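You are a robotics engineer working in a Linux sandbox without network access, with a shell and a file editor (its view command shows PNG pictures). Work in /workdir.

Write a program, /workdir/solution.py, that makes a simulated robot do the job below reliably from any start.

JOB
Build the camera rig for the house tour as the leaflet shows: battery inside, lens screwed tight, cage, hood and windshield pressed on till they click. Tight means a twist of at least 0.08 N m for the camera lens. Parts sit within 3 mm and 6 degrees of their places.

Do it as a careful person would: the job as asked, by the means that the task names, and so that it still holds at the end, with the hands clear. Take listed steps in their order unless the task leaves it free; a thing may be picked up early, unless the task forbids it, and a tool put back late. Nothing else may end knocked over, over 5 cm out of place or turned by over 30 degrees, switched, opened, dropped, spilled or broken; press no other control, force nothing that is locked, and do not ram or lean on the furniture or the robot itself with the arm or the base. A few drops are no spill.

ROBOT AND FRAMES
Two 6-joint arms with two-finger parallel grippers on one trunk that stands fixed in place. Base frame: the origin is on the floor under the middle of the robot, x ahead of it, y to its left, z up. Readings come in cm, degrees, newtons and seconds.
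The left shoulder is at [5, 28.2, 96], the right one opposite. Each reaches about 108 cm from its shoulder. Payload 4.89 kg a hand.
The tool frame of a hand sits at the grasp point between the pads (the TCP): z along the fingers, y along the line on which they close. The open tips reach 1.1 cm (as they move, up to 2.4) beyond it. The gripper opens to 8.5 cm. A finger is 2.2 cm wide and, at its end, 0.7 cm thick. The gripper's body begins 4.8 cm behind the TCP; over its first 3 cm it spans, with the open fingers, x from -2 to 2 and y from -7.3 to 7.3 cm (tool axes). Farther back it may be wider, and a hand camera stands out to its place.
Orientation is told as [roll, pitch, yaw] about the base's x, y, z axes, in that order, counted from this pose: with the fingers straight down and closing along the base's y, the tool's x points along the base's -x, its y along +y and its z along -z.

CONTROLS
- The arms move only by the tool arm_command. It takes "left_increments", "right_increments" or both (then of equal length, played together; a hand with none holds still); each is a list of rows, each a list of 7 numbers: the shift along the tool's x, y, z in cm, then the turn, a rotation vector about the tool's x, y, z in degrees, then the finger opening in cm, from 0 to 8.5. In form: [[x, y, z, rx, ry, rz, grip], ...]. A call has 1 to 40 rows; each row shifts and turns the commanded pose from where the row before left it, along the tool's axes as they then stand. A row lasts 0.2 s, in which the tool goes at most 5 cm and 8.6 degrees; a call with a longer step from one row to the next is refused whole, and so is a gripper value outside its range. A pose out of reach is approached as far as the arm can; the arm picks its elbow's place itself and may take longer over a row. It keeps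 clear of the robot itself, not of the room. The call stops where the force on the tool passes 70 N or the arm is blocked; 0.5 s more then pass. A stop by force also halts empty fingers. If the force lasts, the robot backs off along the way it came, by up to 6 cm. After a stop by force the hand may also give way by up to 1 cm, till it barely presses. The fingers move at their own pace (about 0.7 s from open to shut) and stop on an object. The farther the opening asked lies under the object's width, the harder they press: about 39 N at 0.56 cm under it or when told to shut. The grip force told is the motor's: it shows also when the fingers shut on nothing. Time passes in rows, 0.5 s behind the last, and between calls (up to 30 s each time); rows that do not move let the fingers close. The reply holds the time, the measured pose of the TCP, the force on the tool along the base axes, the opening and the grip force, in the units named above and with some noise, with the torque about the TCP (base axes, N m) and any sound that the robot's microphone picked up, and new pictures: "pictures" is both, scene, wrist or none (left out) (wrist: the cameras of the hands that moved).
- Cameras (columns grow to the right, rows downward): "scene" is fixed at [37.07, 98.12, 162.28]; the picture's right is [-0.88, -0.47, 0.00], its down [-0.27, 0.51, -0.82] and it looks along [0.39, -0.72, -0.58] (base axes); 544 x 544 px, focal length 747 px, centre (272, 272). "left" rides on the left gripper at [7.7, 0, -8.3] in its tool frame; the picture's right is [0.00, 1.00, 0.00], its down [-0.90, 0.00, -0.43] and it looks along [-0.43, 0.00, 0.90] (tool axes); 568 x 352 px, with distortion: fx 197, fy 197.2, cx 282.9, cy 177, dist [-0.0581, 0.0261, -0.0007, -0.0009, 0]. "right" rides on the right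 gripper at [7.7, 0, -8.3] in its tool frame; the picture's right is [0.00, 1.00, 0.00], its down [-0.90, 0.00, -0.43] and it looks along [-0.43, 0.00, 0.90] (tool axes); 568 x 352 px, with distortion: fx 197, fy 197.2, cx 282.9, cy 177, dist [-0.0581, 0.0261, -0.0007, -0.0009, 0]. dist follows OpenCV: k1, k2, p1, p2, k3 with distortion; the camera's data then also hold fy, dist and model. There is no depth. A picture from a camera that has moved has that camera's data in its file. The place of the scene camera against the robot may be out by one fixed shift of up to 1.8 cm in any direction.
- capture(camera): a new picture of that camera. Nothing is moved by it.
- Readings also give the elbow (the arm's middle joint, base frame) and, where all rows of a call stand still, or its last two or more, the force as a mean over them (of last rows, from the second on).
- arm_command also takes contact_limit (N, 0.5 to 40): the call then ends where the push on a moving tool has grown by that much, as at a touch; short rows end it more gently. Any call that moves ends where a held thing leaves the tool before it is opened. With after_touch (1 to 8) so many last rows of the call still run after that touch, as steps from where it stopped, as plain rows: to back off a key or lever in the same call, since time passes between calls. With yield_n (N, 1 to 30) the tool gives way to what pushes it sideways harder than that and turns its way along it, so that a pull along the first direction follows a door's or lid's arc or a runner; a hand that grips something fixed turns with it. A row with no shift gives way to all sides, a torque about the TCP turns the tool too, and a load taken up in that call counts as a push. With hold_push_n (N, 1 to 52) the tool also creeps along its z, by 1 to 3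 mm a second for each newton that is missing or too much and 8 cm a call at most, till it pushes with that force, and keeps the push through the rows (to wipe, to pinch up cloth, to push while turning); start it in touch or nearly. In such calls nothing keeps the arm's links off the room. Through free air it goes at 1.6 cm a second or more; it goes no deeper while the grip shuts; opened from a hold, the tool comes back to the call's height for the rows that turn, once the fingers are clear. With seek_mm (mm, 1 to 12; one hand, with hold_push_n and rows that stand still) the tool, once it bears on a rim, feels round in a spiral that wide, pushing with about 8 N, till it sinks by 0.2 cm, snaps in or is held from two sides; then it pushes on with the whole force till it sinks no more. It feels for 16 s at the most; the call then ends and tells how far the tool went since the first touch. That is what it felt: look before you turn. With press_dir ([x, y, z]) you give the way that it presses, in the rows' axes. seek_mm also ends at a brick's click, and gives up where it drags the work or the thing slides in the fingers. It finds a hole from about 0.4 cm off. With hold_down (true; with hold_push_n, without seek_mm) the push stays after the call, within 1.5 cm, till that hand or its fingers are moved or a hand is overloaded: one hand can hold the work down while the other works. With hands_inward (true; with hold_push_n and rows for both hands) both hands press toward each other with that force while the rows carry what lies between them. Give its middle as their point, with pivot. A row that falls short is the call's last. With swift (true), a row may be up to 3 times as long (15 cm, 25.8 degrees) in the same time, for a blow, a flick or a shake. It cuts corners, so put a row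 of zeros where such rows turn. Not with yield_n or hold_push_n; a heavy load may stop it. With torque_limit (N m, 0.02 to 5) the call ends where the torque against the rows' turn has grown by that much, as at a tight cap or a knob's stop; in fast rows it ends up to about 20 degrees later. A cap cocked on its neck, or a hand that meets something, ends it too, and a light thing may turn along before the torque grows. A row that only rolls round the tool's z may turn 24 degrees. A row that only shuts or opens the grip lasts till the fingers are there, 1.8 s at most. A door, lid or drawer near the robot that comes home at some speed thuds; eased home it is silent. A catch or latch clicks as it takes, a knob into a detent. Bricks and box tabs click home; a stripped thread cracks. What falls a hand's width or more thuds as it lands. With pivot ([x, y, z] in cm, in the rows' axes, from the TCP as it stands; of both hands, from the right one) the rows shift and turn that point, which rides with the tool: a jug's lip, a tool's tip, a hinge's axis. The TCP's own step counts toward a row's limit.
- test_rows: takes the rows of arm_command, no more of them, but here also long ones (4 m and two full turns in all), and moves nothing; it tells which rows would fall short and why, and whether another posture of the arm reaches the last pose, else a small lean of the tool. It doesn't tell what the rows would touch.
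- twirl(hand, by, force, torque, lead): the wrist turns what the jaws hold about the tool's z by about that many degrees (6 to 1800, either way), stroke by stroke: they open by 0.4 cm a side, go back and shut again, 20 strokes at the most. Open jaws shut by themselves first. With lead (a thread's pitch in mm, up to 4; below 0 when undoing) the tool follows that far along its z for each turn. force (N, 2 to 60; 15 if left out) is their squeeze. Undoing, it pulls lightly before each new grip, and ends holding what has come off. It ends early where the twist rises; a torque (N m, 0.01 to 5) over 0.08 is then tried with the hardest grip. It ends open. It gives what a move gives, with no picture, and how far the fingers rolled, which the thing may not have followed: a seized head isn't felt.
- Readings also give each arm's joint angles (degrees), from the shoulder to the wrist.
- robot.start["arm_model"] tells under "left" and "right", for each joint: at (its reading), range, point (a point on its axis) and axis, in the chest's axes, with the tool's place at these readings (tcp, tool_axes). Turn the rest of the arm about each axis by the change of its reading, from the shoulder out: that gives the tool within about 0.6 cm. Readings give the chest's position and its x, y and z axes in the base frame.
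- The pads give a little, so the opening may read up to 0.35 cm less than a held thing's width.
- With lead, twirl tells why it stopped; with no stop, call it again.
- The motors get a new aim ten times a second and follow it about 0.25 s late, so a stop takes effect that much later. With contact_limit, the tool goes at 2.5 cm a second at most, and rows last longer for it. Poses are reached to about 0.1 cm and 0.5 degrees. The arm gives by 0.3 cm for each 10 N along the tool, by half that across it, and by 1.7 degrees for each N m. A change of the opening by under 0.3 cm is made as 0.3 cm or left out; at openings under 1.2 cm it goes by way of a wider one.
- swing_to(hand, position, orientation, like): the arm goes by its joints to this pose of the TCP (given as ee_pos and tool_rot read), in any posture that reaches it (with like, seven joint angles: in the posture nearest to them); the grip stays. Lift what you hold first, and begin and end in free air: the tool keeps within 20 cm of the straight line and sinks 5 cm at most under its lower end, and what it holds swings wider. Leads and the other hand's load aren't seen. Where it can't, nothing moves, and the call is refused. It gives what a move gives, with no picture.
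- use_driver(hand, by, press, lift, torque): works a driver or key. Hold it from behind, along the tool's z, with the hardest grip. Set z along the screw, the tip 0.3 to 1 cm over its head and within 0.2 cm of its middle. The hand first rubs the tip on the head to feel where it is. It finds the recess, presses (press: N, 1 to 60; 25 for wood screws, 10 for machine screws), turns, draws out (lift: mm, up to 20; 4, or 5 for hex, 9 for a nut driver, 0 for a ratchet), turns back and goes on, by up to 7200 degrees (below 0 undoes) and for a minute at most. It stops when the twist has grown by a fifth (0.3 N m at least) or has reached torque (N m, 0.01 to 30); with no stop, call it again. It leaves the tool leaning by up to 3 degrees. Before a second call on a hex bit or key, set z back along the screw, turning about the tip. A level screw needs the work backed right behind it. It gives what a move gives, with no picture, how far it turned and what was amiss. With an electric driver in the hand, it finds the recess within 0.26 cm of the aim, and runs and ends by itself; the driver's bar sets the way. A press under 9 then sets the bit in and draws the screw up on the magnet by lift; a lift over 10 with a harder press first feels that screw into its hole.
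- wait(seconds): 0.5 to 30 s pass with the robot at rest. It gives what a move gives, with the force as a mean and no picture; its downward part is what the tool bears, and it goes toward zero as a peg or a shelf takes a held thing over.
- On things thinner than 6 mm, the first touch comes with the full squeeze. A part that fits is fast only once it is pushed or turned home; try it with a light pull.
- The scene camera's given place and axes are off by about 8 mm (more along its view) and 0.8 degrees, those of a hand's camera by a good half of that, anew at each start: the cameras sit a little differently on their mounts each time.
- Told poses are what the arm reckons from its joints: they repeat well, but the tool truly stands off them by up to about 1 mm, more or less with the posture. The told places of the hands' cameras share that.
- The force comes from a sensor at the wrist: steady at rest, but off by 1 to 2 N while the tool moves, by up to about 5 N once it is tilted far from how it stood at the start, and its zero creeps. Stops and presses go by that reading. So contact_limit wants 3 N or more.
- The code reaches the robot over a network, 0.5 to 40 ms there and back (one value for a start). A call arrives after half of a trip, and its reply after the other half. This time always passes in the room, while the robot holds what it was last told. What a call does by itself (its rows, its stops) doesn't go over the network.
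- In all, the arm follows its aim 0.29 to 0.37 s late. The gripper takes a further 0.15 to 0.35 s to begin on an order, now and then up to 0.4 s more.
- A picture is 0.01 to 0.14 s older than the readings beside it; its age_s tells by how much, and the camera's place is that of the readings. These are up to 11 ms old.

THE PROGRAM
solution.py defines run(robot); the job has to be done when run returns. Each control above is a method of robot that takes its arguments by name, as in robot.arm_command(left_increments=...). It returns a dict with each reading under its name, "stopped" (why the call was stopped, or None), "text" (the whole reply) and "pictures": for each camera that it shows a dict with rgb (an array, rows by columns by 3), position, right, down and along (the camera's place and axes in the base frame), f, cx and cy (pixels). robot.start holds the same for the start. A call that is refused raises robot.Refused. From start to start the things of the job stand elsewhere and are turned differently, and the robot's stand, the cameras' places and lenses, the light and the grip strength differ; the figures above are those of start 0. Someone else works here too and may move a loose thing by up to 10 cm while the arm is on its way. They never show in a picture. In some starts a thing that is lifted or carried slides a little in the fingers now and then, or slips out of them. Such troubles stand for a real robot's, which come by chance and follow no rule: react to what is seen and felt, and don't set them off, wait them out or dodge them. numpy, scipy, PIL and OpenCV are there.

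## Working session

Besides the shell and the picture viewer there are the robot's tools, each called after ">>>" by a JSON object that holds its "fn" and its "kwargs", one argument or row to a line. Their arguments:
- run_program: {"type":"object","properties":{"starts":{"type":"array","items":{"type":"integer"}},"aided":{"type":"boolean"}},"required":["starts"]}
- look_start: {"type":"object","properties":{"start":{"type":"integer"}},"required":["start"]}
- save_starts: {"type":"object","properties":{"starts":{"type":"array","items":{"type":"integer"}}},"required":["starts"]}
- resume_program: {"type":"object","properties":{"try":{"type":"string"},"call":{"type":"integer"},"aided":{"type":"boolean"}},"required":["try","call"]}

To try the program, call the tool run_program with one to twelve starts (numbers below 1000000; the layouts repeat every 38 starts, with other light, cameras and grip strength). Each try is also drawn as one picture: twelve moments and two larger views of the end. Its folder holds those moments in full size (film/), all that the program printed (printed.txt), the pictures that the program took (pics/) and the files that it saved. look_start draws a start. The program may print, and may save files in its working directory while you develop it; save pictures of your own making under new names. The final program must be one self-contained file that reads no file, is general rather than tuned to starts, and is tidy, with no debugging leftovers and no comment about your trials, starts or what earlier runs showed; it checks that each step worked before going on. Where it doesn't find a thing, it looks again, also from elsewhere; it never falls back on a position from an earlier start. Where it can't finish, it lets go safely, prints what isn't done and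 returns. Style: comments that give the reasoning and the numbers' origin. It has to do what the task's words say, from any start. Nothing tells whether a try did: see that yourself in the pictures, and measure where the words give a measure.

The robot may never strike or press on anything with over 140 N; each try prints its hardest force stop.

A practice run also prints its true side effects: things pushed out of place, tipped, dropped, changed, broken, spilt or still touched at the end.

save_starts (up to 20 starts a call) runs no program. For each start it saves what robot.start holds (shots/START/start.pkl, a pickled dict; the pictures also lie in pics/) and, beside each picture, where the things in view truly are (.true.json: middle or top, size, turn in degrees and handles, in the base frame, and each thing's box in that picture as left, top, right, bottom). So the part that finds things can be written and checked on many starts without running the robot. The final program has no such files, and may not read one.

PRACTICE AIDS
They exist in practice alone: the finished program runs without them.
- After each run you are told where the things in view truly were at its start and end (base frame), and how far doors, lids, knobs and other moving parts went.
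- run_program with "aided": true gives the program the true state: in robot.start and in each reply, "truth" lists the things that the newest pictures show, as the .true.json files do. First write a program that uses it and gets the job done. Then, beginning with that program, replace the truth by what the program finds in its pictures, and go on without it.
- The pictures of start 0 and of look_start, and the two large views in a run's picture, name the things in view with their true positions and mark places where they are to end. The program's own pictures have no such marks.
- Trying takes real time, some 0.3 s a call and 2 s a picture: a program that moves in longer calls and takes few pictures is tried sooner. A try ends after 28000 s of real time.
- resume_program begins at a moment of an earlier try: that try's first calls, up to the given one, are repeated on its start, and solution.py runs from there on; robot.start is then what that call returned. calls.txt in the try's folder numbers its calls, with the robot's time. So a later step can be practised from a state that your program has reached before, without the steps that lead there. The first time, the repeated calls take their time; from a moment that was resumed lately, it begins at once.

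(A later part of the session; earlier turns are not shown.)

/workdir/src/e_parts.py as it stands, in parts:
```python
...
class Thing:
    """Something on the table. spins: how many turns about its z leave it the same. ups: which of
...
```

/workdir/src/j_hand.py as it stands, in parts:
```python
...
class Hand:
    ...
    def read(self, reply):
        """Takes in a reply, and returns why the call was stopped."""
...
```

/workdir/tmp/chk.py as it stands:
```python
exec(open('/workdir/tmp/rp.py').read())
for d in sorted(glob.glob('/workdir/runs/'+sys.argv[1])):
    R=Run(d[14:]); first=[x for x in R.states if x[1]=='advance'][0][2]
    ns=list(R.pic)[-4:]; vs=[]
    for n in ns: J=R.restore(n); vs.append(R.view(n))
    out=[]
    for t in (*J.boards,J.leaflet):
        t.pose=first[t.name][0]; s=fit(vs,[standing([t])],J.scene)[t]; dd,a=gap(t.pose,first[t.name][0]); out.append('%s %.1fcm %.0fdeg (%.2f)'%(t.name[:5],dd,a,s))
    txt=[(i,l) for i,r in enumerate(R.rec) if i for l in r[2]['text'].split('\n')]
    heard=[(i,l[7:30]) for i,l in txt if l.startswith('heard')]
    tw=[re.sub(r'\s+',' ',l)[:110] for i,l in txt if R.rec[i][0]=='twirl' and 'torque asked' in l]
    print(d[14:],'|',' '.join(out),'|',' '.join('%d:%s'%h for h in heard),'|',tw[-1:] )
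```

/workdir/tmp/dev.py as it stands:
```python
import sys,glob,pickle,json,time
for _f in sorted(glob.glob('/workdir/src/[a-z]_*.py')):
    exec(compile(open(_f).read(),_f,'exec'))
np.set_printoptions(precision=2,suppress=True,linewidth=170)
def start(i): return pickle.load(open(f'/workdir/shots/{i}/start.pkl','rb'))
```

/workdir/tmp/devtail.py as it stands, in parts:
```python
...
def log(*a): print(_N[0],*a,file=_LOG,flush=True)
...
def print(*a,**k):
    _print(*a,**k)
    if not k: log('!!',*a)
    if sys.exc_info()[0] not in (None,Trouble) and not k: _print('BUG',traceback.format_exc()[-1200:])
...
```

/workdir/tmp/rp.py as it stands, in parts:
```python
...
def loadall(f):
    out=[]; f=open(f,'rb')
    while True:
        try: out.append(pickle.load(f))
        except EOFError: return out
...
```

>>> {"fn": "run_program", "kwargs": {
  "starts": [111,113,135,114,115,116],
  "aided": false
}}

```text
start 111: the program ran to its end; ended at 966 s after 385 calls; force stops 0; side effects: none; picture: runs/054_start111/film.png
truly, at the start (base frame, cm): tripod grip middle [76.6, 8.0, 79.0], turned -21.0 degrees; battery pack middle [66.4, 31.9, 77.1], turned -59.0 degrees; video camera middle [87.5, 45.8, 76.6], turned -121.0 degrees; video light middle [83.6, -9.9, 78.0], turned -126.0 degrees; light filter middle [73.9, -28.0, 77.4], turned -90.0 degrees; microphone middle [84.0, -31.2, 78.8], turned -19.0 degrees; camera cage middle [83.3, 30.5, 77.4], turned -117.0 degrees; camera lens middle [67.2, -17.2, 75.9], turned -36.0 degrees; lens hood middle [65.7, -25.2, 75.0], turned -151.0 degrees; foam windshield middle [98.4, -24.5, 75.7], turned 88.0 degrees
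truly, at the end (base frame, cm): tripod grip middle [76.6, 4.0, 79.0], turned -90.0 degrees; video camera middle [74.3, 4.1, 89.0], turned -90.0 degrees; video light middle [74.3, -2.8, 89.4], turned -90.0 degrees; light filter middle [73.4, -2.9, 91.4], turned -90.0 degrees; microphone middle [74.5, 10.7, 90.3], turned 170.0 degrees; camera cage middle [74.5, 4.0, 85.4], turned -90.0 degrees; camera lens middle [71.5, 4.1, 89.6], turned 90.0 degrees; lens hood middle [69.6, 4.1, 89.6], turned 90.0 degrees; foam windshield middle [74.5, 10.7, 93.3], turned 25.0 degrees; parts board middle [81.3, 38.9, 75.0], turned -91.0 degrees
Looking again, since the filter seems no longer to be where it was.
Done.
calls 385 940s cpu 186s 547 MB

start 113: the program ran to its end; ended at 848 s after 338 calls; force stops 0; side effects: none; picture: runs/054_start113/film.png
truly, at the start (base frame, cm): tripod grip middle [73.0, 7.4, 79.0], turned -45.0 degrees; battery pack middle [74.3, 30.7, 77.9], turned 47.0 degrees; video camera middle [65.7, 40.5, 76.6], turned 126.0 degrees; video light middle [92.4, -19.4, 78.0], turned -155.0 degrees; light filter middle [73.5, -33.5, 77.4], turned -95.0 degrees; microphone middle [97.5, -38.7, 75.1], turned 90.0 degrees; camera cage middle [91.3, 42.1, 77.1], turned -127.0 degrees; camera lens middle [67.2, -37.3, 75.9], turned 177.0 degrees; lens hood middle [72.4, -26.3, 75.8], turned 6.0 degrees; foam windshield middle [84.5, -32.4, 77.6], turned -6.0 degrees; parts board middle [78.1, 34.9, 75.0], turned -78.0 degrees
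truly, at the end (base frame, cm): tripod grip middle [78.9, 0.1, 79.0], turned -89.0 degrees; video camera middle [76.6, 0.1, 89.0], turned -89.0 degrees; video light middle [76.6, -6.8, 89.4], turned -89.0 degrees; light filter middle [75.6, -6.8, 91.4], turned -89.0 degrees; microphone middle [76.7, 6.8, 90.3], turned 87.0 degrees; camera cage middle [76.8, 0.1, 85.4], turned -89.0 degrees; camera lens middle [73.7, 0.0, 89.6], turned -89.0 degrees; lens hood middle [71.8, 0.0, 89.6], turned 91.0 degrees; foam windshield middle [76.7, 6.8, 93.3], turned -11.0 degrees; parts board middle [78.1, 34.9, 75.0], turned -78.0 degrees
Done.
calls 338 806s cpu 146s 434 MB

start 135: the program ran to its end; ended at 1056 s after 454 calls; force stops 0; side effects: none; picture: runs/054_start135/film.png
truly, at the start (base frame, cm): tripod grip middle [79.1, 8.9, 79.0], turned -21.0 degrees; battery pack middle [66.6, 29.6, 77.1], turned 34.0 degrees; video camera middle [71.6, 37.1, 76.6], turned 46.0 degrees; video light middle [66.8, -29.5, 77.2], turned -120.0 degrees; light filter middle [75.7, -26.6, 77.4], turned -91.0 degrees; microphone middle [93.6, -26.6, 78.8], turned 173.0 degrees; camera cage middle [89.5, 39.4, 77.4], turned 150.0 degrees; camera lens middle [92.0, -17.9, 76.3], turned 171.0 degrees; lens hood middle [65.6, -9.4, 75.0], turned 79.0 degrees; foam windshield middle [94.8, -33.5, 76.9], turned 127.0 degrees; parts board middle [83.2, 36.8, 75.0], turned -89.0 degrees
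truly, at the end (base frame, cm): tripod grip middle [77.8, 8.2, 79.0], turned -90.0 degrees; video camera middle [75.5, 8.2, 89.0], turned -90.0 degrees; video light middle [75.5, 1.3, 89.4], turned -89.0 degrees; light filter middle [74.5, 1.3, 91.4], turned 91.0 degrees; microphone middle [75.6, 14.8, 90.3], turned -136.0 degrees; camera cage middle [75.7, 8.2, 85.4], turned -90.0 degrees; camera lens middle [72.6, 8.1, 89.6], turned -90.0 degrees; lens hood middle [70.7, 8.1, 89.6], turned 90.0 degrees; foam windshield middle [75.6, 14.8, 93.3], turned 128.0 degrees
Looking again, since the camera has slipped out of the left hand.
Looking again, since the windshield has slipped out of the right hand.
Done.
calls 454 1004s cpu 197s 558 MB

start 114: the program ran to its end; ended at 998 s after 419 calls; force stops 0; side effects: none; picture: runs/054_start114/film.png
truly, at the start (base frame, cm): tripod grip middle [86.8, 2.1, 79.0], turned 171.0 degrees; battery pack middle [85.2, 19.5, 77.9], turned -178.0 degrees; video camera middle [73.5, 27.3, 76.6], turned -30.0 degrees; video light middle [86.6, -27.7, 78.0], turned -104.0 degrees; light filter middle [76.2, -37.8, 77.4], turned -100.0 degrees; microphone middle [91.3, -41.8, 78.8], turned -21.0 degrees; camera cage middle [93.0, 33.6, 77.4], turned 111.0 degrees; camera lens middle [68.9, -34.7, 75.7], turned 88.0 degrees; lens hood middle [98.2, -32.3, 75.5], turned 140.0 degrees; foam windshield middle [75.5, -24.9, 77.6], turned -68.0 degrees; parts board middle [84.6, -31.7, 75.2], turned -100.0 degrees
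truly, at the end (base frame, cm): tripod grip middle [79.7, 0.1, 79.0], turned -90.0 degrees; video camera middle [77.4, 0.2, 89.0], turned -90.0 degrees; video light middle [77.4, -6.7, 89.4], turned -91.0 degrees; light filter middle [76.5, -6.7, 91.4], turned 89.0 degrees; microphone middle [77.7, 6.8, 90.3], turned 113.0 degrees; camera cage middle [77.6, 0.1, 85.4], turned -90.0 degrees; camera lens middle [74.6, 0.2, 89.6], turned 90.0 degrees; lens hood middle [72.7, 0.2, 89.6], turned -90.0 degrees; foam windshield middle [77.7, 6.8, 93.3], turned -111.0 degrees
Looking again, since the camera has slipped out of the left hand.
Done.
calls 419 949s cpu 186s 508 MB

start 115: the program ran to its end; ended at 853 s after 344 calls; force stops 0; side effects: none; picture: runs/054_start115/film.png
truly, at the start (base frame, cm): tripod grip middle [84.2, -0.8, 79.0], turned -24.0 degrees; battery pack middle [75.6, 18.8, 77.9], turned 176.0 degrees; video camera middle [72.5, 38.8, 76.3], turned 13.0 degrees; video light middle [101.2, -29.3, 77.2], turned -160.0 degrees; light filter middle [77.2, -39.8, 77.4], turned -78.0 degrees; microphone middle [101.8, -36.5, 75.1], turned 100.0 degrees; camera cage middle [84.7, 21.3, 77.4], turned 85.0 degrees; camera lens middle [80.2, -26.3, 76.3], turned -14.0 degrees; lens hood middle [89.8, -40.8, 75.8], turned -167.0 degrees; foam windshield middle [90.8, -19.8, 77.6], turned -165.0 degrees; parts board middle [87.1, 28.8, 75.0], turned -92.0 degrees; parts board middle [82.6, -30.9, 75.2], turned -78.0 degrees
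truly, at the end (base frame, cm): tripod grip middle [79.8, 0.3, 79.0], turned -89.0 degrees; video camera middle [77.5, 0.3, 89.0], turned -89.0 degrees; video light middle [77.5, -6.6, 89.4], turned -88.0 degrees; light filter middle [76.6, -6.6, 91.4], turned 92.0 degrees; microphone middle [77.6, 7.0, 90.3], turned 29.0 degrees; camera cage middle [77.7, 0.3, 85.4], turned -89.0 degrees; camera lens middle [74.6, 0.3, 89.6], turned 91.0 degrees; lens hood middle [72.7, 0.2, 89.6], turned -89.0 degrees; foam windshield middle [77.6, 7.0, 93.3], turned -118.0 degrees
Done.
calls 344 815s cpu 161s 444 MB

start 116: the program ran to its end; ended at 970 s after 402 calls; force stops 0; side effects: none; picture: runs/054_start116/film.png
truly, at the start (base frame, cm): tripod grip middle [79.7, -3.8, 79.0], turned -165.0 degrees; battery pack middle [80.2, 12.7, 77.9], turned 111.0 degrees; video camera middle [72.2, 34.0, 76.5], turned 92.0 degrees; video light middle [65.8, -24.4, 77.2], turned 2.0 degrees; light filter middle [74.7, -41.8, 77.4], turned -94.0 degrees; microphone middle [98.5, -43.8, 75.1], turned 82.0 degrees; camera cage middle [94.7, 21.8, 77.1], turned -147.0 degrees; camera lens middle [87.8, -32.9, 76.3], turned -169.0 degrees; lens hood middle [86.5, -23.4, 75.8], turned -21.0 degrees; foam windshield middle [94.0, -26.5, 77.6], turned -66.0 degrees; parts board middle [79.8, 21.3, 75.0], turned -88.0 degrees
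truly, at the end (base frame, cm): tripod grip middle [76.8, -2.1, 79.0], turned -89.0 degrees; video camera middle [74.5, -2.1, 89.0], turned -89.0 degrees; video light middle [74.6, -9.0, 89.4], turned -89.0 degrees; light filter middle [73.6, -9.0, 91.4], turned 91.0 degrees; microphone middle [74.7, 4.6, 90.3], turned 13.0 degrees; camera cage middle [74.7, -2.1, 85.4], turned -89.0 degrees; camera lens middle [71.7, -2.1, 89.6], turned -89.0 degrees; lens hood middle [69.8, -2.2, 89.6], turned 91.0 degrees; foam windshield middle [74.7, 4.6, 93.3], turned -162.0 degrees
Looking again, since the filter seems no longer to be where it was.
Done.
calls 402 930s cpu 174s 557 MB
```

```bash
cd /workdir; python tmp/chk.py '054*'
```

```text
054_start111 | left  0.1cm 0deg (0.87) right 0.0cm 0deg (0.85) leafl 0.1cm 0deg (0.96) | 89:snap 177:snap 368:snap | ['stopped: the twist at the wrist rose to the torque asked for']
054_start113 | left  0.0cm 0deg (0.92) right 0.0cm 0deg (0.91) leafl 0.0cm 0deg (0.97) | 92:snap 186:snap 319:snap | ['stopped: the twist at the wrist rose to the torque asked for']
054_start114 | left  0.1cm 0deg (0.93) right 0.0cm 0deg (0.88) leafl 0.1cm 0deg (0.95) | 98:snap 266:snap 404:snap | ['stopped: the twist at the wrist rose to the torque asked for']
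054_start115 | left  0.2cm 0deg (0.86) right 0.2cm 0deg (0.85) leafl 0.2cm 1deg (0.97) | 99:snap 193:snap 330:snap | ['stopped: the twist at the wrist rose to the torque asked for']
054_start116 | left  0.1cm 0deg (0.91) right 0.1cm 0deg (0.92) leafl 0.1cm 0deg (0.97) | 92:snap 180:snap 383:snap | ['stopped: the twist at the wrist rose to the torque asked for']
054_start135 | left  0.0cm 0deg (0.89) right 0.1cm 0deg (0.88) leafl 0.0cm 0deg (0.97) | 113:snap 259:snap 356:thud 437:snap | ['stopped: the twist at the wrist rose to the torque asked for']
```

```bash
cd /workdir; cat > tmp/t97.py <<'EOF'
exec(open('/workdir/tmp/rp.py').read())
for d in sorted(glob.glob('/workdir/runs/0[345]*')):
    try: S=[x for x in loadall(d+'/states.pkl') if x[1]=='advance']
    except Exception: continue
    L=open(d+'/log.txt').read(); slips=[(int(a),b) for a,b in re.findall(r'^(\d+) !! .*the (\w+) has slipped',L,re.M)]
    out=[]
    for (n0,_,a),(n1,_,b) in zip(S,S[1:]):
        held={a[s][2] for s in('left','right')}|{b[s][2] for s in('left','right')}
        for k in a:
            if k in('left','right','table') or k in held or k not in b or any(n0<=n<=n1 and p==k for n,p in slips): continue
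            sh=Thing.__new__(Thing)
            dd=np.linalg.norm((a[k][0]-b[k][0])[:2,3])
            if dd>2.5 and not (a[k][1] and k!='tripod'): out.append('%s %.0fcm@%d(on:%d)'%(k,dd,n1,sum(bool(v[1]) for kk,v in a.items() if kk not in('left','right'))))
    if out: print(d[14:],out)
EOF
python tmp/t97.py
```

```text
030_start8 ['tripod 8cm@105(on:0)']
032_start18 ['tripod 6cm@85(on:1)']
037_start24 ['tripod 6cm@80(on:1)']
037_start27 ['tripod 9cm@65(on:0)']
041_start29 ['tripod 6cm@70(on:0)', 'left board 3cm@522(on:8)', 'microphone 9cm@522(on:8)']
041_start33 ['cage 6cm@125(on:2)', 'right board 9cm@368(on:9)', 'windshield 10cm@368(on:9)']
041_start34 ['cage 6cm@118(on:2)']
041_start38 ['tripod 9cm@85(on:1)']
041_start39 ['tripod 6cm@70(on:0)']
041_start40 ['lens 8cm@214(on:4)']
043_start49 ['tripod 7cm@66(on:0)']
044_start79 ['filter 5cm@470(on:7)', 'filter 5cm@896(on:7)', 'filter 5cm@951(on:7)']
049_start82 ['tripod 10cm@66(on:0)']
049_start86 ['right board 27cm@288(on:8)', 'microphone 3cm@288(on:8)', 'windshield 8cm@288(on:8)']
051_start89 ['cage 5cm@122(on:2)']
052_start103 ['lens 8cm@243(on:4)']
052_start104 ['tripod 10cm@72(on:0)']
052_start97 ['battery 3cm@274(on:1)']
053_start105 ['tripod 9cm@83(on:1)']
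053_start107 ['lens 7cm@184(on:4)']
053_start108 ['hood 3cm@427(on:5)']
```

```bash
cd /workdir; wc -l src/*.py; awk 'length>100 {print FILENAME": "FNR": "length}' src/*.py; cat tmp/build.py
```

```text
   100 src/a_base.py
   196 src/b_shape.py
    95 src/c_bulk.py
   137 src/d_robot.py
   140 src/e_parts.py
   171 src/f_view.py
   156 src/g_fit.py
   188 src/h_search.py
   134 src/i_grasp.py
   223 src/j_hand.py
   462 src/k_bench.py
   220 src/l_plan.py
   324 src/m_job.py
  2546 total
src/f_view.py: 39: 102
src/g_fit.py: 96: 102
src/g_fit.py: 97: 103
src/g_fit.py: 107: 113
src/h_search.py: 93: 102
src/i_grasp.py: 46: 102
src/i_grasp.py: 105: 103
src/i_grasp.py: 121: 101
src/i_grasp.py: 126: 102
src/j_hand.py: 61: 101
src/j_hand.py: 80: 101
src/j_hand.py: 171: 105
src/j_hand.py: 179: 102
src/j_hand.py: 182: 101
src/k_bench.py: 107: 101
src/k_bench.py: 122: 101
src/k_bench.py: 133: 102
src/k_bench.py: 347: 103
src/k_bench.py: 384: 101
src/k_bench.py: 438: 103
src/l_plan.py: 27: 101
src/l_plan.py: 28: 112
src/l_plan.py: 33: 107
src/l_plan.py: 36: 105
src/l_plan.py: 57: 101
src/l_plan.py: 58: 105
src/l_plan.py: 62: 101
src/l_plan.py: 67: 101
src/l_plan.py: 83: 101
src/l_plan.py: 184: 105
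src/l_plan.py: 195: 102
src/l_plan.py: 205: 101
src/m_job.py: 32: 105
src/m_job.py: 85: 103
src/m_job.py: 100: 101
src/m_job.py: 183: 102
src/m_job.py: 203: 102
import sys,glob
s=''.join(open(f).read() for f in sorted(glob.glob('/workdir/src/[a-z]_*.py')))
if 'dev' in sys.argv: s+='\n\n'+open('/workdir/tmp/devtail.py').read()
if len(sys.argv)>2: s=s.replace('RESUME=None','RESUME=(%r,%s)'%(sys.argv[2],sys.argv[3]))
open('/workdir/solution.py','w').write(s); compile(s,'s','exec'); print(s.count('\n'),'lines')
```

```bash
cd /workdir; cat src/a_*.py src/b_*.py src/c_*.py src/d_*.py
```

```text
import functools
import itertools
import re

import cv2
import numpy as np
from scipy import ndimage
from scipy.spatial import ConvexHull
from scipy.spatial.transform import Rotation

# ----------------------------------------------------------------------------------------------
# Poses: 4 x 4 matrices or stacks of them, lengths in cm, angles in degrees
# ----------------------------------------------------------------------------------------------

X, Y, Z = np.eye(3)
FINGERS_DOWN = np.diag([-1.0, 1.0, -1.0])       # the tool's axes at roll = pitch = yaw = 0


def unit(v):
    v = np.asarray(v, float)
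    return v / np.maximum(np.linalg.norm(v, axis=-1, keepdims=True), 1e-12)


def pose(place=(0, 0, 0), axes=np.eye(3)):
    """One pose, or a stack of them where places or axes are stacked."""
    T = np.zeros(np.broadcast_shapes(np.shape(place)[:-1], np.shape(axes)[:-2]) + (4, 4))
    T[..., :3, :3], T[..., :3, 3], T[..., 3, 3] = axes, place, 1
    return T


def shift(x=0.0, y=0.0, z=0.0):
    return pose((x, y, z))


def turn(axis, degrees=1.0):
    """A turn about the axis; an axis that is not a unit vector scales the angle."""
    vector = np.asarray(axis, float) * np.asarray(degrees, float)[..., None]
    axes = Rotation.from_rotvec(vector.reshape(-1, 3), degrees=True).as_matrix()
    return pose(axes=axes.reshape(*vector.shape, 3))


def inv(T):
    axes = np.swapaxes(T[..., :3, :3], -1, -2)
    return pose(-(axes @ T[..., :3, 3:])[..., 0], axes)


def apply(T, points):
    """Points (n, 3) moved by one pose, or by each of a stack of poses."""
    points = np.asarray(points, float)
    if T.ndim == 2:
        return points @ T[:3, :3].T + T[:3, 3]
    return points @ np.swapaxes(T[..., :3, :3], -1, -2) + T[..., None, :3, 3]


def turn_vector(T):
    return Rotation.from_matrix(T[..., :3, :3]).as_rotvec(degrees=True)


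def angle_between(a, b):
    return np.degrees(np.arccos(np.clip((unit(a) * unit(b)).sum(-1), -1, 1)))


def angle_about(axis, a, b):
    """The signed angle from a to b, seen along the unit axis."""
    flat = (a * b).sum(-1) - (a * axis).sum(-1) * (b * axis).sum(-1)
    return np.degrees(np.arctan2((np.cross(a, b) * axis).sum(-1), flat))


def align(a, b):
    """The shortest turn that takes direction a to direction b."""
    return turn(unit(np.cross(a, b)), angle_between(a, b))


def frame(place, z, x):
    """The pose at place with this z axis, and its x axis as near to x as can be."""
    z = unit(z)
    y = unit(np.cross(z, x))
    return pose(place, np.stack(np.broadcast_arrays(np.cross(y, z), y, z), -1))


def squared(T):
    """Rid of the rounding errors that pile up in long chains of products."""
    return frame(T[:3, 3], T[:3, 2], T[:3, 0])


def blend(A, B, shares):
    between = pose(A[:3, 3] + np.multiply.outer(shares, B[:3, 3] - A[:3, 3]), A[:3, :3])
    return between @ turn(turn_vector(inv(A) @ B), shares)


def gap(A, B):
    """The distance and the angle between two poses."""
    D = inv(A) @ B
    cosine = (D[..., 0, 0] + D[..., 1, 1] + D[..., 2, 2] - 1) / 2
    return np.linalg.norm(D[..., :3, 3], axis=-1), np.degrees(np.arccos(np.clip(cosine, -1, 1)))


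def wrap(degrees):
    return (degrees + 180) % 360 - 180


# ----------------------------------------------------------------------------------------------
# Solids: what a thing should look like from a given eye point
# ----------------------------------------------------------------------------------------------

(BLACK, GREY, PALE, METAL, RED, BLUE, GLASS, GREEN, ORANGE, YELLOW, PANEL, PAPER, BOARD, TABLE,
 ROOM) = range(15)              # paints; ROOM stands for all that lies round the table


def spread_on_sphere(count):
    """Unit vectors on a Fibonacci spiral."""
    z, a = 1 - (2 * np.arange(count) + 1) / count, 2.399963 * np.arange(count)
    return np.c_[np.sqrt(1 - z * z) * np.cos(a), np.sqrt(1 - z * z) * np.sin(a), z]


DIRECTIONS = spread_on_sphere(150)      # about 17 degrees apart


class Block:
    """A convex solid, given by its corners."""

    def __init__(self, corners, paint):
        self.corners, self.paint = np.array(corners, float), paint
        hull = ConvexHull(self.corners)
        self.planes = np.unique(hull.equations.round(7), axis=0)
        on = np.abs(self.corners @ self.planes[:, :3].T + self.planes[:, 3]) < 1e-5
        self.edges = [(self.corners[i], self.corners[j])
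                      for i, j in itertools.combinations(hull.vertices, 2)
                      if (on[i] & on[j]).sum() >= 2]


class Turned:
    """A solid turned about an axis along z; its profile is a list of (radius, z)."""

    def __init__(self, profile, paint, centre=(0, 0)):
        self.profile, self.paint, self.centre = np.array(profile, float), paint, centre


def span(size):
    return (-size / 2, size / 2) if np.isscalar(size) else size


def box(x, y, z, paint):
    """Each extent is a (from, to) pair, or a size about zero."""
    return Block(list(itertools.product(span(x), span(y), span(z))), paint)


def walls(outer, inner, z, paint, centre=(0, 0)):
    """The four walls of a rectangular socket; outer and inner are sizes along x and y."""
    (a, b), (c, d), (x, y) = np.array(outer) / 2, np.array(inner) / 2, centre
    return [box(np.add(x, xs), np.add(y, ys), z, paint) for xs, ys in (
        ((-a, a), (d, b)), ((-a, a), (-b, -d)), ((c, a), (-d, d)), ((-a, -c), (-d, d)))]


class Shape:
    """A union of solids that can be hit by rays and tells where its edges are seen."""

    SPACING = 0.237     # between the points on an edge: 2 to 4 pixels at the usual distances

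    def __init__(self, solids):
        self.blocks = [s for s in solids if isinstance(s, Block)]
        self.turned = [s for s in solids if isinstance(s, Turned)]
        most = max([len(b.planes) for b in self.blocks], default=1)
        self.planes = np.array([np.resize(b.planes, (most, 4)) for b in self.blocks])
        self.planes = self.planes.reshape(-1, most, 4)
        self.cones = np.array([[*s.centre, *a, *(b - a)] for s in self.turned
                               for a, b in zip(s.profile, s.profile[1:])]).reshape(-1, 6)
        self.paints = np.array([b.paint for b in self.blocks]
                               + [s.paint for s in self.turned for _ in s.profile[1:]])
        points, tangents = [], []
        for a, b in (edge for block in self.blocks for edge in block.edges):
            share = self.shares(np.linalg.norm(b - a))
            points.append(a + share[:, None] * (b - a))
            tangents.append(np.tile(unit(b - a), (len(share), 1)))
        for s in self.turned:
            for radius, z in np.unique(s.profile[s.profile[:, 0] > 0], axis=0):
                a = 2 * np.pi * self.shares(2 * np.pi * radius)
                points.append(np.c_[radius * np.cos(a), radius * np.sin(a), 0 * a] + [*s.centre, z])
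                tangents.append(np.c_[-np.sin(a), np.cos(a), 0 * a])
        self.points, self.tangents = np.vstack(points), np.vstack(tangents)
        self.sides = np.array([[cx, cy, r + s * dr, z + s * dz, dr, dz]
                               for cx, cy, r, z, dr, dz in self.cones if abs(dz) > 0.05
                               for s in self.shares(np.hypot(dr, dz))]).reshape(-1, 6)
        self.hull = self.points[ConvexHull(self.points).vertices]
        self.low, self.high = self.points.min(0), self.points.max(0)
        self.middle = (self.low + self.high) / 2
        self.radius = np.linalg.norm(self.points - self.middle, axis=1).max() + 0.1

    def shares(self, length):
        count = int(length / self.SPACING) + 1
        return (np.arange(count) + 0.5) / count

    def cast(self, eye, rays):
        """For unit rays from the eye: distance to the first surface, its normal, its paint."""
        depth, normal = np.full(len(rays), np.inf), np.zeros((len(rays), 3))
        paint = np.full(len(rays), -1)
        toward = self.middle - eye
        near = np.flatnonzero(toward @ toward - (rays @ toward) ** 2 < self.radius ** 2)
        rays, each = rays[near], np.arange(len(near))
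        if len(near) and self.blocks:
            slope = (rays @ self.planes[..., :3].reshape(-1, 3).T + 1e-12).reshape(
                len(rays), *self.planes.shape[:2])
            t = -(self.planes[..., :3] @ eye + self.planes[..., 3]) / slope
            entering = np.where(slope < 0, t, -np.inf)
            first = entering.max(2)
            first[(first > np.where(slope > 0, t, np.inf).min(2)) | (first < 0)] = np.inf
            which = first.argmin(1)
            depth[near], paint[near] = first[each, which], self.paints[which]
            normal[near] = self.planes[which, entering[each, which].argmax(1), :3]
        if len(near) and len(self.cones):
            cx, cy, r, z, dr, dz = self.cones.T
            climb = rays[:, 2:] + 1e-9
            u, v = rays[:, :1] / climb, rays[:, 1:2] / climb
            ax, ay = eye[0] - cx + u * (z - eye[2]), eye[1] - cy + v * (z - eye[2])
            a = (u * u + v * v) * dz * dz - dr * dr + 1e-12
            b = (ax * u + ay * v) * dz - r * dr
            with np.errstate(invalid="ignore"):
                root = np.sqrt(b * b - a * (ax * ax + ay * ay - r * r))
            s = np.stack([(-b - root) / a, (-b + root) / a])
            t = (z + s * dz - eye[2]) / climb
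            t = np.where((s >= 0) & (s <= 1) & (t > 0), t, np.inf).min(0)
            which = t.argmin(1)
            won = t[each, which] < depth[near]
            t, which, near = t[each, which][won], which[won], near[won]
            outward = unit(eye[:2] + t[:, None] * rays[won, :2] - self.cones[which, :2])
            n = unit(np.c_[outward * dz[which, None], -dr[which]])
            normal[near] = -n * np.sign((n * rays[won]).sum(1, keepdims=True))
            depth[near], paint[near] = t, self.paints[len(self.blocks) + which]
        paint[np.isinf(depth)] = -1
        return depth, normal, paint

    def contours(self, eye):
        """Points and tangents where the turned solids curve out of sight."""
        cx, cy, r, z, dr, dz = self.sides.T
        ex, ey = eye[0] - cx, eye[1] - cy
        with np.errstate(invalid="ignore"):
            half = np.arccos((r + (eye[2] - z) * dr / dz) / (np.hypot(ex, ey) + 1e-9))
        a = np.arctan2(ey, ex) + np.stack([half, -half])
        points = np.stack([cx + r * np.cos(a), cy + r * np.sin(a), z + 0 * a], -1)
        tangents = unit(np.stack([dr * np.cos(a), dr * np.sin(a), dz + 0 * a], -1))
        return points.reshape(-1, 3), tangents.reshape(-1, 3)

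    def outline(self, eye, step=1):
        """The edge points that the eye sees, the direction across each edge, and the paints
        (-1: whatever lies behind) and normals on its two sides.

        A ray just to either side of a point tells whether something hides it, and whether it
        is an edge at all or only a seam between two solids."""
        points, tangents = (np.vstack(pair) for pair in
                            zip((self.points, self.tangents), self.contours(eye)))
        index = np.flatnonzero(~np.isnan(points[:, 0]))[::step]
        points, tangents = points[index], tangents[index]
        distance = np.linalg.norm(points - eye, axis=1)
        across = np.cross(tangents, unit(points - eye))
        end_on = np.linalg.norm(across, axis=1) < 0.3
        across = unit(across)
        rays = unit(np.vstack([points - 0.003 * across, points + 0.003 * across]) - eye)
        depth, normal, paint = (np.reshape(v, (2, len(points), *v.shape[1:]))
                                for v in self.cast(eye, rays))
        depth = np.minimum(depth - distance, 9.0)
        real = ((paint[0] != paint[1]) | (np.abs(depth[0] - depth[1]) > 0.3)
                | ((normal[0] * normal[1]).sum(1) < 0.75))
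        seen = real & ~end_on & (np.abs(depth.min(0)) < 0.3) & (depth.max(0) > -0.08)
        return points[seen], across[seen], paint[:, seen], normal[:, seen]

    def faces(self):
        """As seen from each of the DIRECTIONS: evenly spread points on the visible surface, their
        paints, and the area of the silhouette. The first few points are evenly spread too."""
        spots = 2 * ((np.arange(1500)[:, None] * [0.7548777, 0.5698403]) % 1) - 1   # R2 sequence
        points, paints, areas = [], [], []
        for F in frame(self.middle, DIRECTIONS, X):
            reach = np.abs(apply(inv(F), self.points)[:, :2]).max(0)
            eye = apply(F, 10 * self.radius * Z)
            rays = unit(apply(F, np.c_[spots * reach * 1.1, np.zeros(len(spots))]) - eye)
            depth, _, paint = self.cast(eye, rays)
            hits = np.resize(np.flatnonzero(paint >= 0), 400)
            points.append(eye + depth[hits, None] * rays[hits])
            paints.append(paint[hits])
            areas.append(np.mean(paint >= 0) * 4.84 * reach.prod())
        return np.array(points, np.float32), np.array(paints), np.array(areas)


class Squashed:
    """A shape whose outline is pressed to a share of its width along one unit direction."""

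    def __init__(self, shape, direction, share):
        self.shape, self.press = shape, np.eye(3) + (share - 1) * np.outer(direction, direction)

    def __getattr__(self, name):
        return getattr(self.shape, name)

    def outline(self, eye, step=1):
        back = np.linalg.inv(self.press)
        points, across, paints, normals = self.shape.outline(eye @ back, step)
        return points @ self.press, unit(across @ back), paints, unit(normals @ back)


# ----------------------------------------------------------------------------------------------
# Clearances
# ----------------------------------------------------------------------------------------------

class Bulk:
    """Boxes with rounded corners that enclose something; poses may be stacked, (..., n, 4, 4)."""

    def __init__(self, poses, halves, radii):
        self.poses, self.halves, self.radii = poses, halves, radii

    def __add__(self, other):
        lead = np.broadcast_shapes(self.poses.shape[:-3], other.poses.shape[:-3])
        poses = [np.broadcast_to(b.poses, lead + b.poses.shape[-3:]) for b in (self, other)]
        return Bulk(np.concatenate(poses, -3), np.vstack([self.halves, other.halves]),
                    np.r_[self.radii, other.radii])

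    def at(self, T):
        return Bulk(T[..., None, :, :] @ self.poses, self.halves, self.radii)

    def grown(self, margin):
        return Bulk(self.poses, self.halves, self.radii + margin)

    def reach(self, direction):
        """How far it extends in a unit direction."""
        extents = (np.abs(direction @ self.poses[..., :3, :3]) * self.halves).sum(-1)
        return (self.poses[..., :3, 3] @ direction + extents + self.radii).max(-1)

    def clearance(self, others, enough=2.0):
        """For each stacked pose the gap to the others: never too large, below 0 on overlap."""
        mine, theirs = self.poses.reshape(-1, len(self.radii), 4, 4), others.poses.reshape(-1, 4, 4)
        if len(mine) > 300:     # in portions, to spare memory
            return np.concatenate([Bulk(some, self.halves, self.radii).clearance(others, enough)
                                   for some in np.array_split(mine, len(mine) // 300 + 1)])
        least = np.full(len(mine), float(enough))
        axes, places = theirs[:, :3, :3], theirs[:, :3, 3]
        centres = mine[..., :3, 3] @ np.swapaxes(axes, 0, 1).reshape(3, -1)
        centres = centres.reshape(*mine.shape[:2], len(axes), 3)
        centres -= np.einsum("kij,ki->kj", axes, places)
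        outside = np.linalg.norm(np.maximum(np.abs(centres) - others.halves, 0), axis=-1)
        reach = np.linalg.norm(self.halves, axis=1) + self.radii
        m, i, k = np.nonzero(outside - reach[:, None] - others.radii < enough)
        # Each near pair in the other box's frame. The gap along any line is a lower bound; it is
        # exact along a face's normal, across two edges, or between the nearest points.
        R, t = np.swapaxes(axes[k], 1, 2) @ mine[m, i, :3, :3], centres[m, i, k]
        a, b, point = self.halves[i], others.halves[k], t
        for _ in range(3):
            on_other = np.clip(point, -b, b)
            local = np.clip(np.einsum("pij,pi->pj", R, on_other - t), -a, a)
            point = t + np.einsum("pij,pj->pi", R, local)
        own = np.swapaxes(R, 1, 2)
        lines = unit(np.concatenate([np.broadcast_to(np.eye(3), R.shape), own,
                                     (point - np.clip(point, -b, b))[:, None]]
                                    + [np.cross(own, e) for e in np.eye(3)], 1))
        gaps = (np.abs(lines @ t[..., None]) - np.abs(lines) @ b[..., None]
                - np.abs(lines @ R) @ a[..., None])[..., 0]
        gaps[np.linalg.norm(lines, axis=-1) < 0.5] = -np.inf
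        np.minimum.at(least, m, gaps.max(1, initial=-np.inf) - self.radii[i] - others.radii[k])
        return least

    def cast(self, eye, rays):
        """For unit rays from the eye: the distance to the first box that does not hold the eye."""
        depth = np.full(len(rays), np.inf)
        for T, half, radius in zip(self.poses.reshape(-1, 4, 4), self.halves, self.radii):
            toward, half = T[:3, 3] - eye, half + radius
            near = np.flatnonzero(toward @ toward - (rays @ toward) ** 2 < half @ half)
            slope = rays[near] @ T[:3, :3] + 1e-12
            middle, reach = toward @ T[:3, :3] / slope, half / np.abs(slope)
            first = (middle - reach).max(1)
            hit = (first < (middle + reach).min(1)) & (first > 0)
            depth[near[hit]] = np.minimum(depth[near[hit]], first[hit])
        return depth


NOTHING = Bulk(np.zeros((0, 4, 4)), np.zeros((0, 3)), np.zeros(0))


def crate(x, y, z, radius=0.0):
    """A box along the axes; each extent is a (from, to) pair, or a size about zero."""
    ends = np.array([span(x), span(y), span(z)], float)
    return Bulk(pose(ends.mean(1))[None], np.abs(ends @ [-0.5, 0.5])[None], np.array([radius]))


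def bar(a, b, radius, width=0.0):
    """A rod from a to b, widened across itself toward x."""
    a, b = np.array(a, float), np.array(b, float)
    across = X if abs(unit(b - a)[0]) < 0.99 else Y
    return crate(width, 0, (0, np.linalg.norm(b - a)), radius).at(frame(a, b - a, across))


def drum(radius, z):
    """An eight-sided prism round a cylinder along z."""
    side = crate(2 * radius, 0.83 * radius, z)
    return sum((side.at(turn(Z, a)) for a in (45, 90, 135)), side)


# ----------------------------------------------------------------------------------------------
# The robot's build
# ----------------------------------------------------------------------------------------------

JOINTS = [0, 1, 3, 4, 5, 6]     # of the seven readings the third belongs to no joint


def rotated(v, axis, degrees):
    a = np.radians(degrees)[..., None]
    along = axis * (axis * v).sum(-1, keepdims=True)
    return along + (v - along) * np.cos(a) + np.cross(axis, v) * np.sin(a)


class Kinematics:
    """One arm as robot.start describes it: a vertical axis, three parallel ones and a wrist."""

    def __init__(self, start, side):
        model, chest = start["arm_model"][side], np.array(start["chest position"])
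        self.at = np.array(model["at"])[JOINTS]
        self.low, self.high = np.array(model["range"])[JOINTS].T
        self.axes = unit(np.array(model["axis"])[JOINTS])
        self.points = np.array(model["point"])[JOINTS] + chest
        x, _, z = np.array(model["tool_axes"])
        self.tool = frame(np.array(model["tcp"]) + chest, z, x)
        self.hand_length = (self.tool[:3, 3] - self.points[4]) @ z
        self.wrist = self.tool[:3, 3] - self.hand_length * z

    def links(self, q):
        """How each of the six links has moved from its described place: (n, 6, 4, 4)."""
        q = np.atleast_2d(q)
        T, moved = np.eye(4), []
        for i in range(6):
            step = np.tile(np.eye(4), (len(q), 1, 1))
            step[:, :3, :3] = Rotation.from_rotvec(
                (q[:, i:i + 1] - self.at[i]) * self.axes[i], degrees=True).as_matrix()
            step[:, :3, 3] = self.points[i] - step[:, :3, :3] @ self.points[i]
            T = T @ step
            moved.append(T)
        return np.stack(moved, 1)

    def forward(self, q):
        return self.links(q)[:, 5] @ self.tool

    def inverse(self, T):
        """Joint angles (n, 6) for a stack of poses, NaN where out of reach.

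        Elbow and wrist stay bent the way they are at the start, so that any two solutions
        are joined by a path that meets no singular posture."""
        T = np.reshape(T, (-1, 4, 4))
        (up, n0, _, _, a5, _), (base, shoulder, elbow, pitch, _, _) = self.axes, self.points
        x, z = T[:, :3, 0], T[:, :3, 2]
        wrist = T[:, :3, 3] - self.hand_length * z
        ahead = unit(np.cross(n0, up)) * np.sign(np.cross(n0, up) @ (self.wrist - base))
        aside = (self.wrist - base) @ n0
        with np.errstate(invalid="ignore"):
            out = np.sqrt((np.cross(wrist - base, up) ** 2).sum(1) - aside ** 2)
            q1 = angle_about(up, out[:, None] * ahead + aside * n0, wrist - base)
            # With the first joint turned back, the next three make a chain in one plane.
            x, z, wrist = (rotated(v, up, -q1) for v in (x, z, wrist - base))
            axis5 = unit(np.cross(n0, z)) * np.sign(np.cross(n0, self.tool[:3, 2]) @ a5)
            target = base + wrist - axis5 * ((self.wrist - pitch) @ a5) - shoulder
            upper, fore, target = (v - n0 * (v @ n0)[..., None]
                                   for v in (elbow - shoulder, pitch - elbow, target))
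            bent = angle_about(n0, upper, fore)
            cosine = ((target ** 2).sum(1) - upper @ upper - fore @ fore) / (
                2 * np.linalg.norm(upper) * np.linalg.norm(fore))
            q3 = np.sign(bent) * np.degrees(np.arccos(cosine)) - bent
        q2 = angle_about(n0, upper + rotated(fore, n0, q3), target)
        total = angle_about(n0, a5, axis5)
        x, z = (rotated(v, n0, -total) for v in (x, z))
        q5 = angle_about(a5, self.tool[:3, 2], z)
        q6 = angle_about(self.axes[5], self.tool[:3, 0], rotated(x, a5, -q5))
        signs = [1, 1, np.sign(self.axes[2] @ n0), np.sign(self.axes[3] @ n0), 1, 1]
        q = self.at + np.stack([q1, q2, q3, total - q2 - q3, q5, q6], 1) * signs
        middle = (self.low + self.high) / 2
        q = middle + wrap(q - middle)
        q[~((q >= self.low) & (q <= self.high)).all(1)] = np.nan
        return q


def fingertip(width):
    """How far the fingers reach past the TCP: each swings on a link of 5.7 cm."""
    return -3.285 + np.sqrt(32.66 - (width / 2 - 0.58) ** 2)


def finger_links(width):
    """The pivots (0, y, z) of one finger's linkage: inner root, inner end, outer end, knuckle."""
    tip, swing = fingertip(width), np.radians(46) * (1 - width / 8.5) - 0.12
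    return np.array([(0, 1.32, -7.75), (0, width / 2 + 0.75, tip - 4.45),
                     (0, width / 2 + 2.55, tip - 5.1),
                     (0, 3.06 + 3.17 * np.cos(swing), -8.35 + 3.17 * np.sin(swing))])


def finger_bulk(width):
    face, tip = width / 2, fingertip(width)
    one = (crate(2.2, (face, face + 0.7), (tip - 3.8, tip - 0.25))
           + crate(1.7, (face, face + 0.7), (tip - 0.3, tip))
           + crate(1.5, (face + 0.7, face + 1.35), (tip - 3.8, tip - 0.6)))
    return one + one.at(turn(Z, 180))


def palm_bulk(width):
    """The hand but for its two finger ends: linkage, body, camera and plug."""
    root, inner, outer, knuckle = finger_links(width)
    one = bar(root, inner, 0.7, 2.6) + bar(inner, outer, 0.7, 1.4) + bar(outer, knuckle, 0.8, 1.2)
    return (one + one.at(turn(Z, 180)) + crate(4.0, 7.6, (-9.0, -5.3))
            + crate(2.0, 3.0, (-13.0, -11.0), 2.8) + crate((6.5, 10.3), 4.0, (-12.4, -8.5))
            + crate((3.0, 8.0), 3.0, (-14.5, -11.0)) + crate((-5.7, -3.0), 3.4, (-13.0, -8.9)))


def hand_bulk(width):
    """Only the fingers' shape is known closely enough to do without a margin."""
    return finger_bulk(width) + palm_bulk(width).grown(0.3)


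def arm_bulk(kin, q):
    """The arm from the shoulder to the flange, at each of the joint angles q."""
    _, shoulder, elbow, pitch, roll, _ = kin.points
    tool, out = kin.tool[:3, 2], unit(kin.wrist - roll)
    upper_end = elbow + kin.axes[1] * (kin.axes[1] @ (shoulder - elbow))
    # The forearm's housing at the wrist reaches 6.8 cm from the joint.
    rods = [(1, shoulder, upper_end, 6.0), (2, elbow, upper_end, 6.5), (2, elbow, pitch, 6.8),
            (3, pitch + 2 * unit(pitch - roll), roll, 4.2), (4, roll - 2 * out, kin.wrist, 4.2),
            (4, kin.wrist - 2 * tool, kin.wrist + 8 * tool, 4.2)]
    links = kin.links(q)
    return sum((bar(a, b, radius).at(links[:, i]) for i, a, b, radius in rods), NOTHING)


# One finger's end, seen from its tip's middle on the gripping face: rubber, plate and backing.
PAD = [Block([(side * x, y, z) for side in (1, -1) for y in layer
              for x, z in ((1.095, -3.76), (1.095, -0.48), (0.95, -0.14), (0.61, 0))], paint)
       for layer, paint in (((0, 0.15), BLACK), ((0.15, 0.67), GREY))]
PAD += [Block([(x, y, z) for x in span(1.38) for y, z in (
    (0.67, -3.76), (1.35, -3.76), (1.35, -1.16), (1.15, -0.66), (0.67, -0.66))], BLACK)]
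PAD_SHAPE, PAD_ROOT = Shape(PAD), crate(2.8, (-0.1, 1.8), (-6, -3.6))
```

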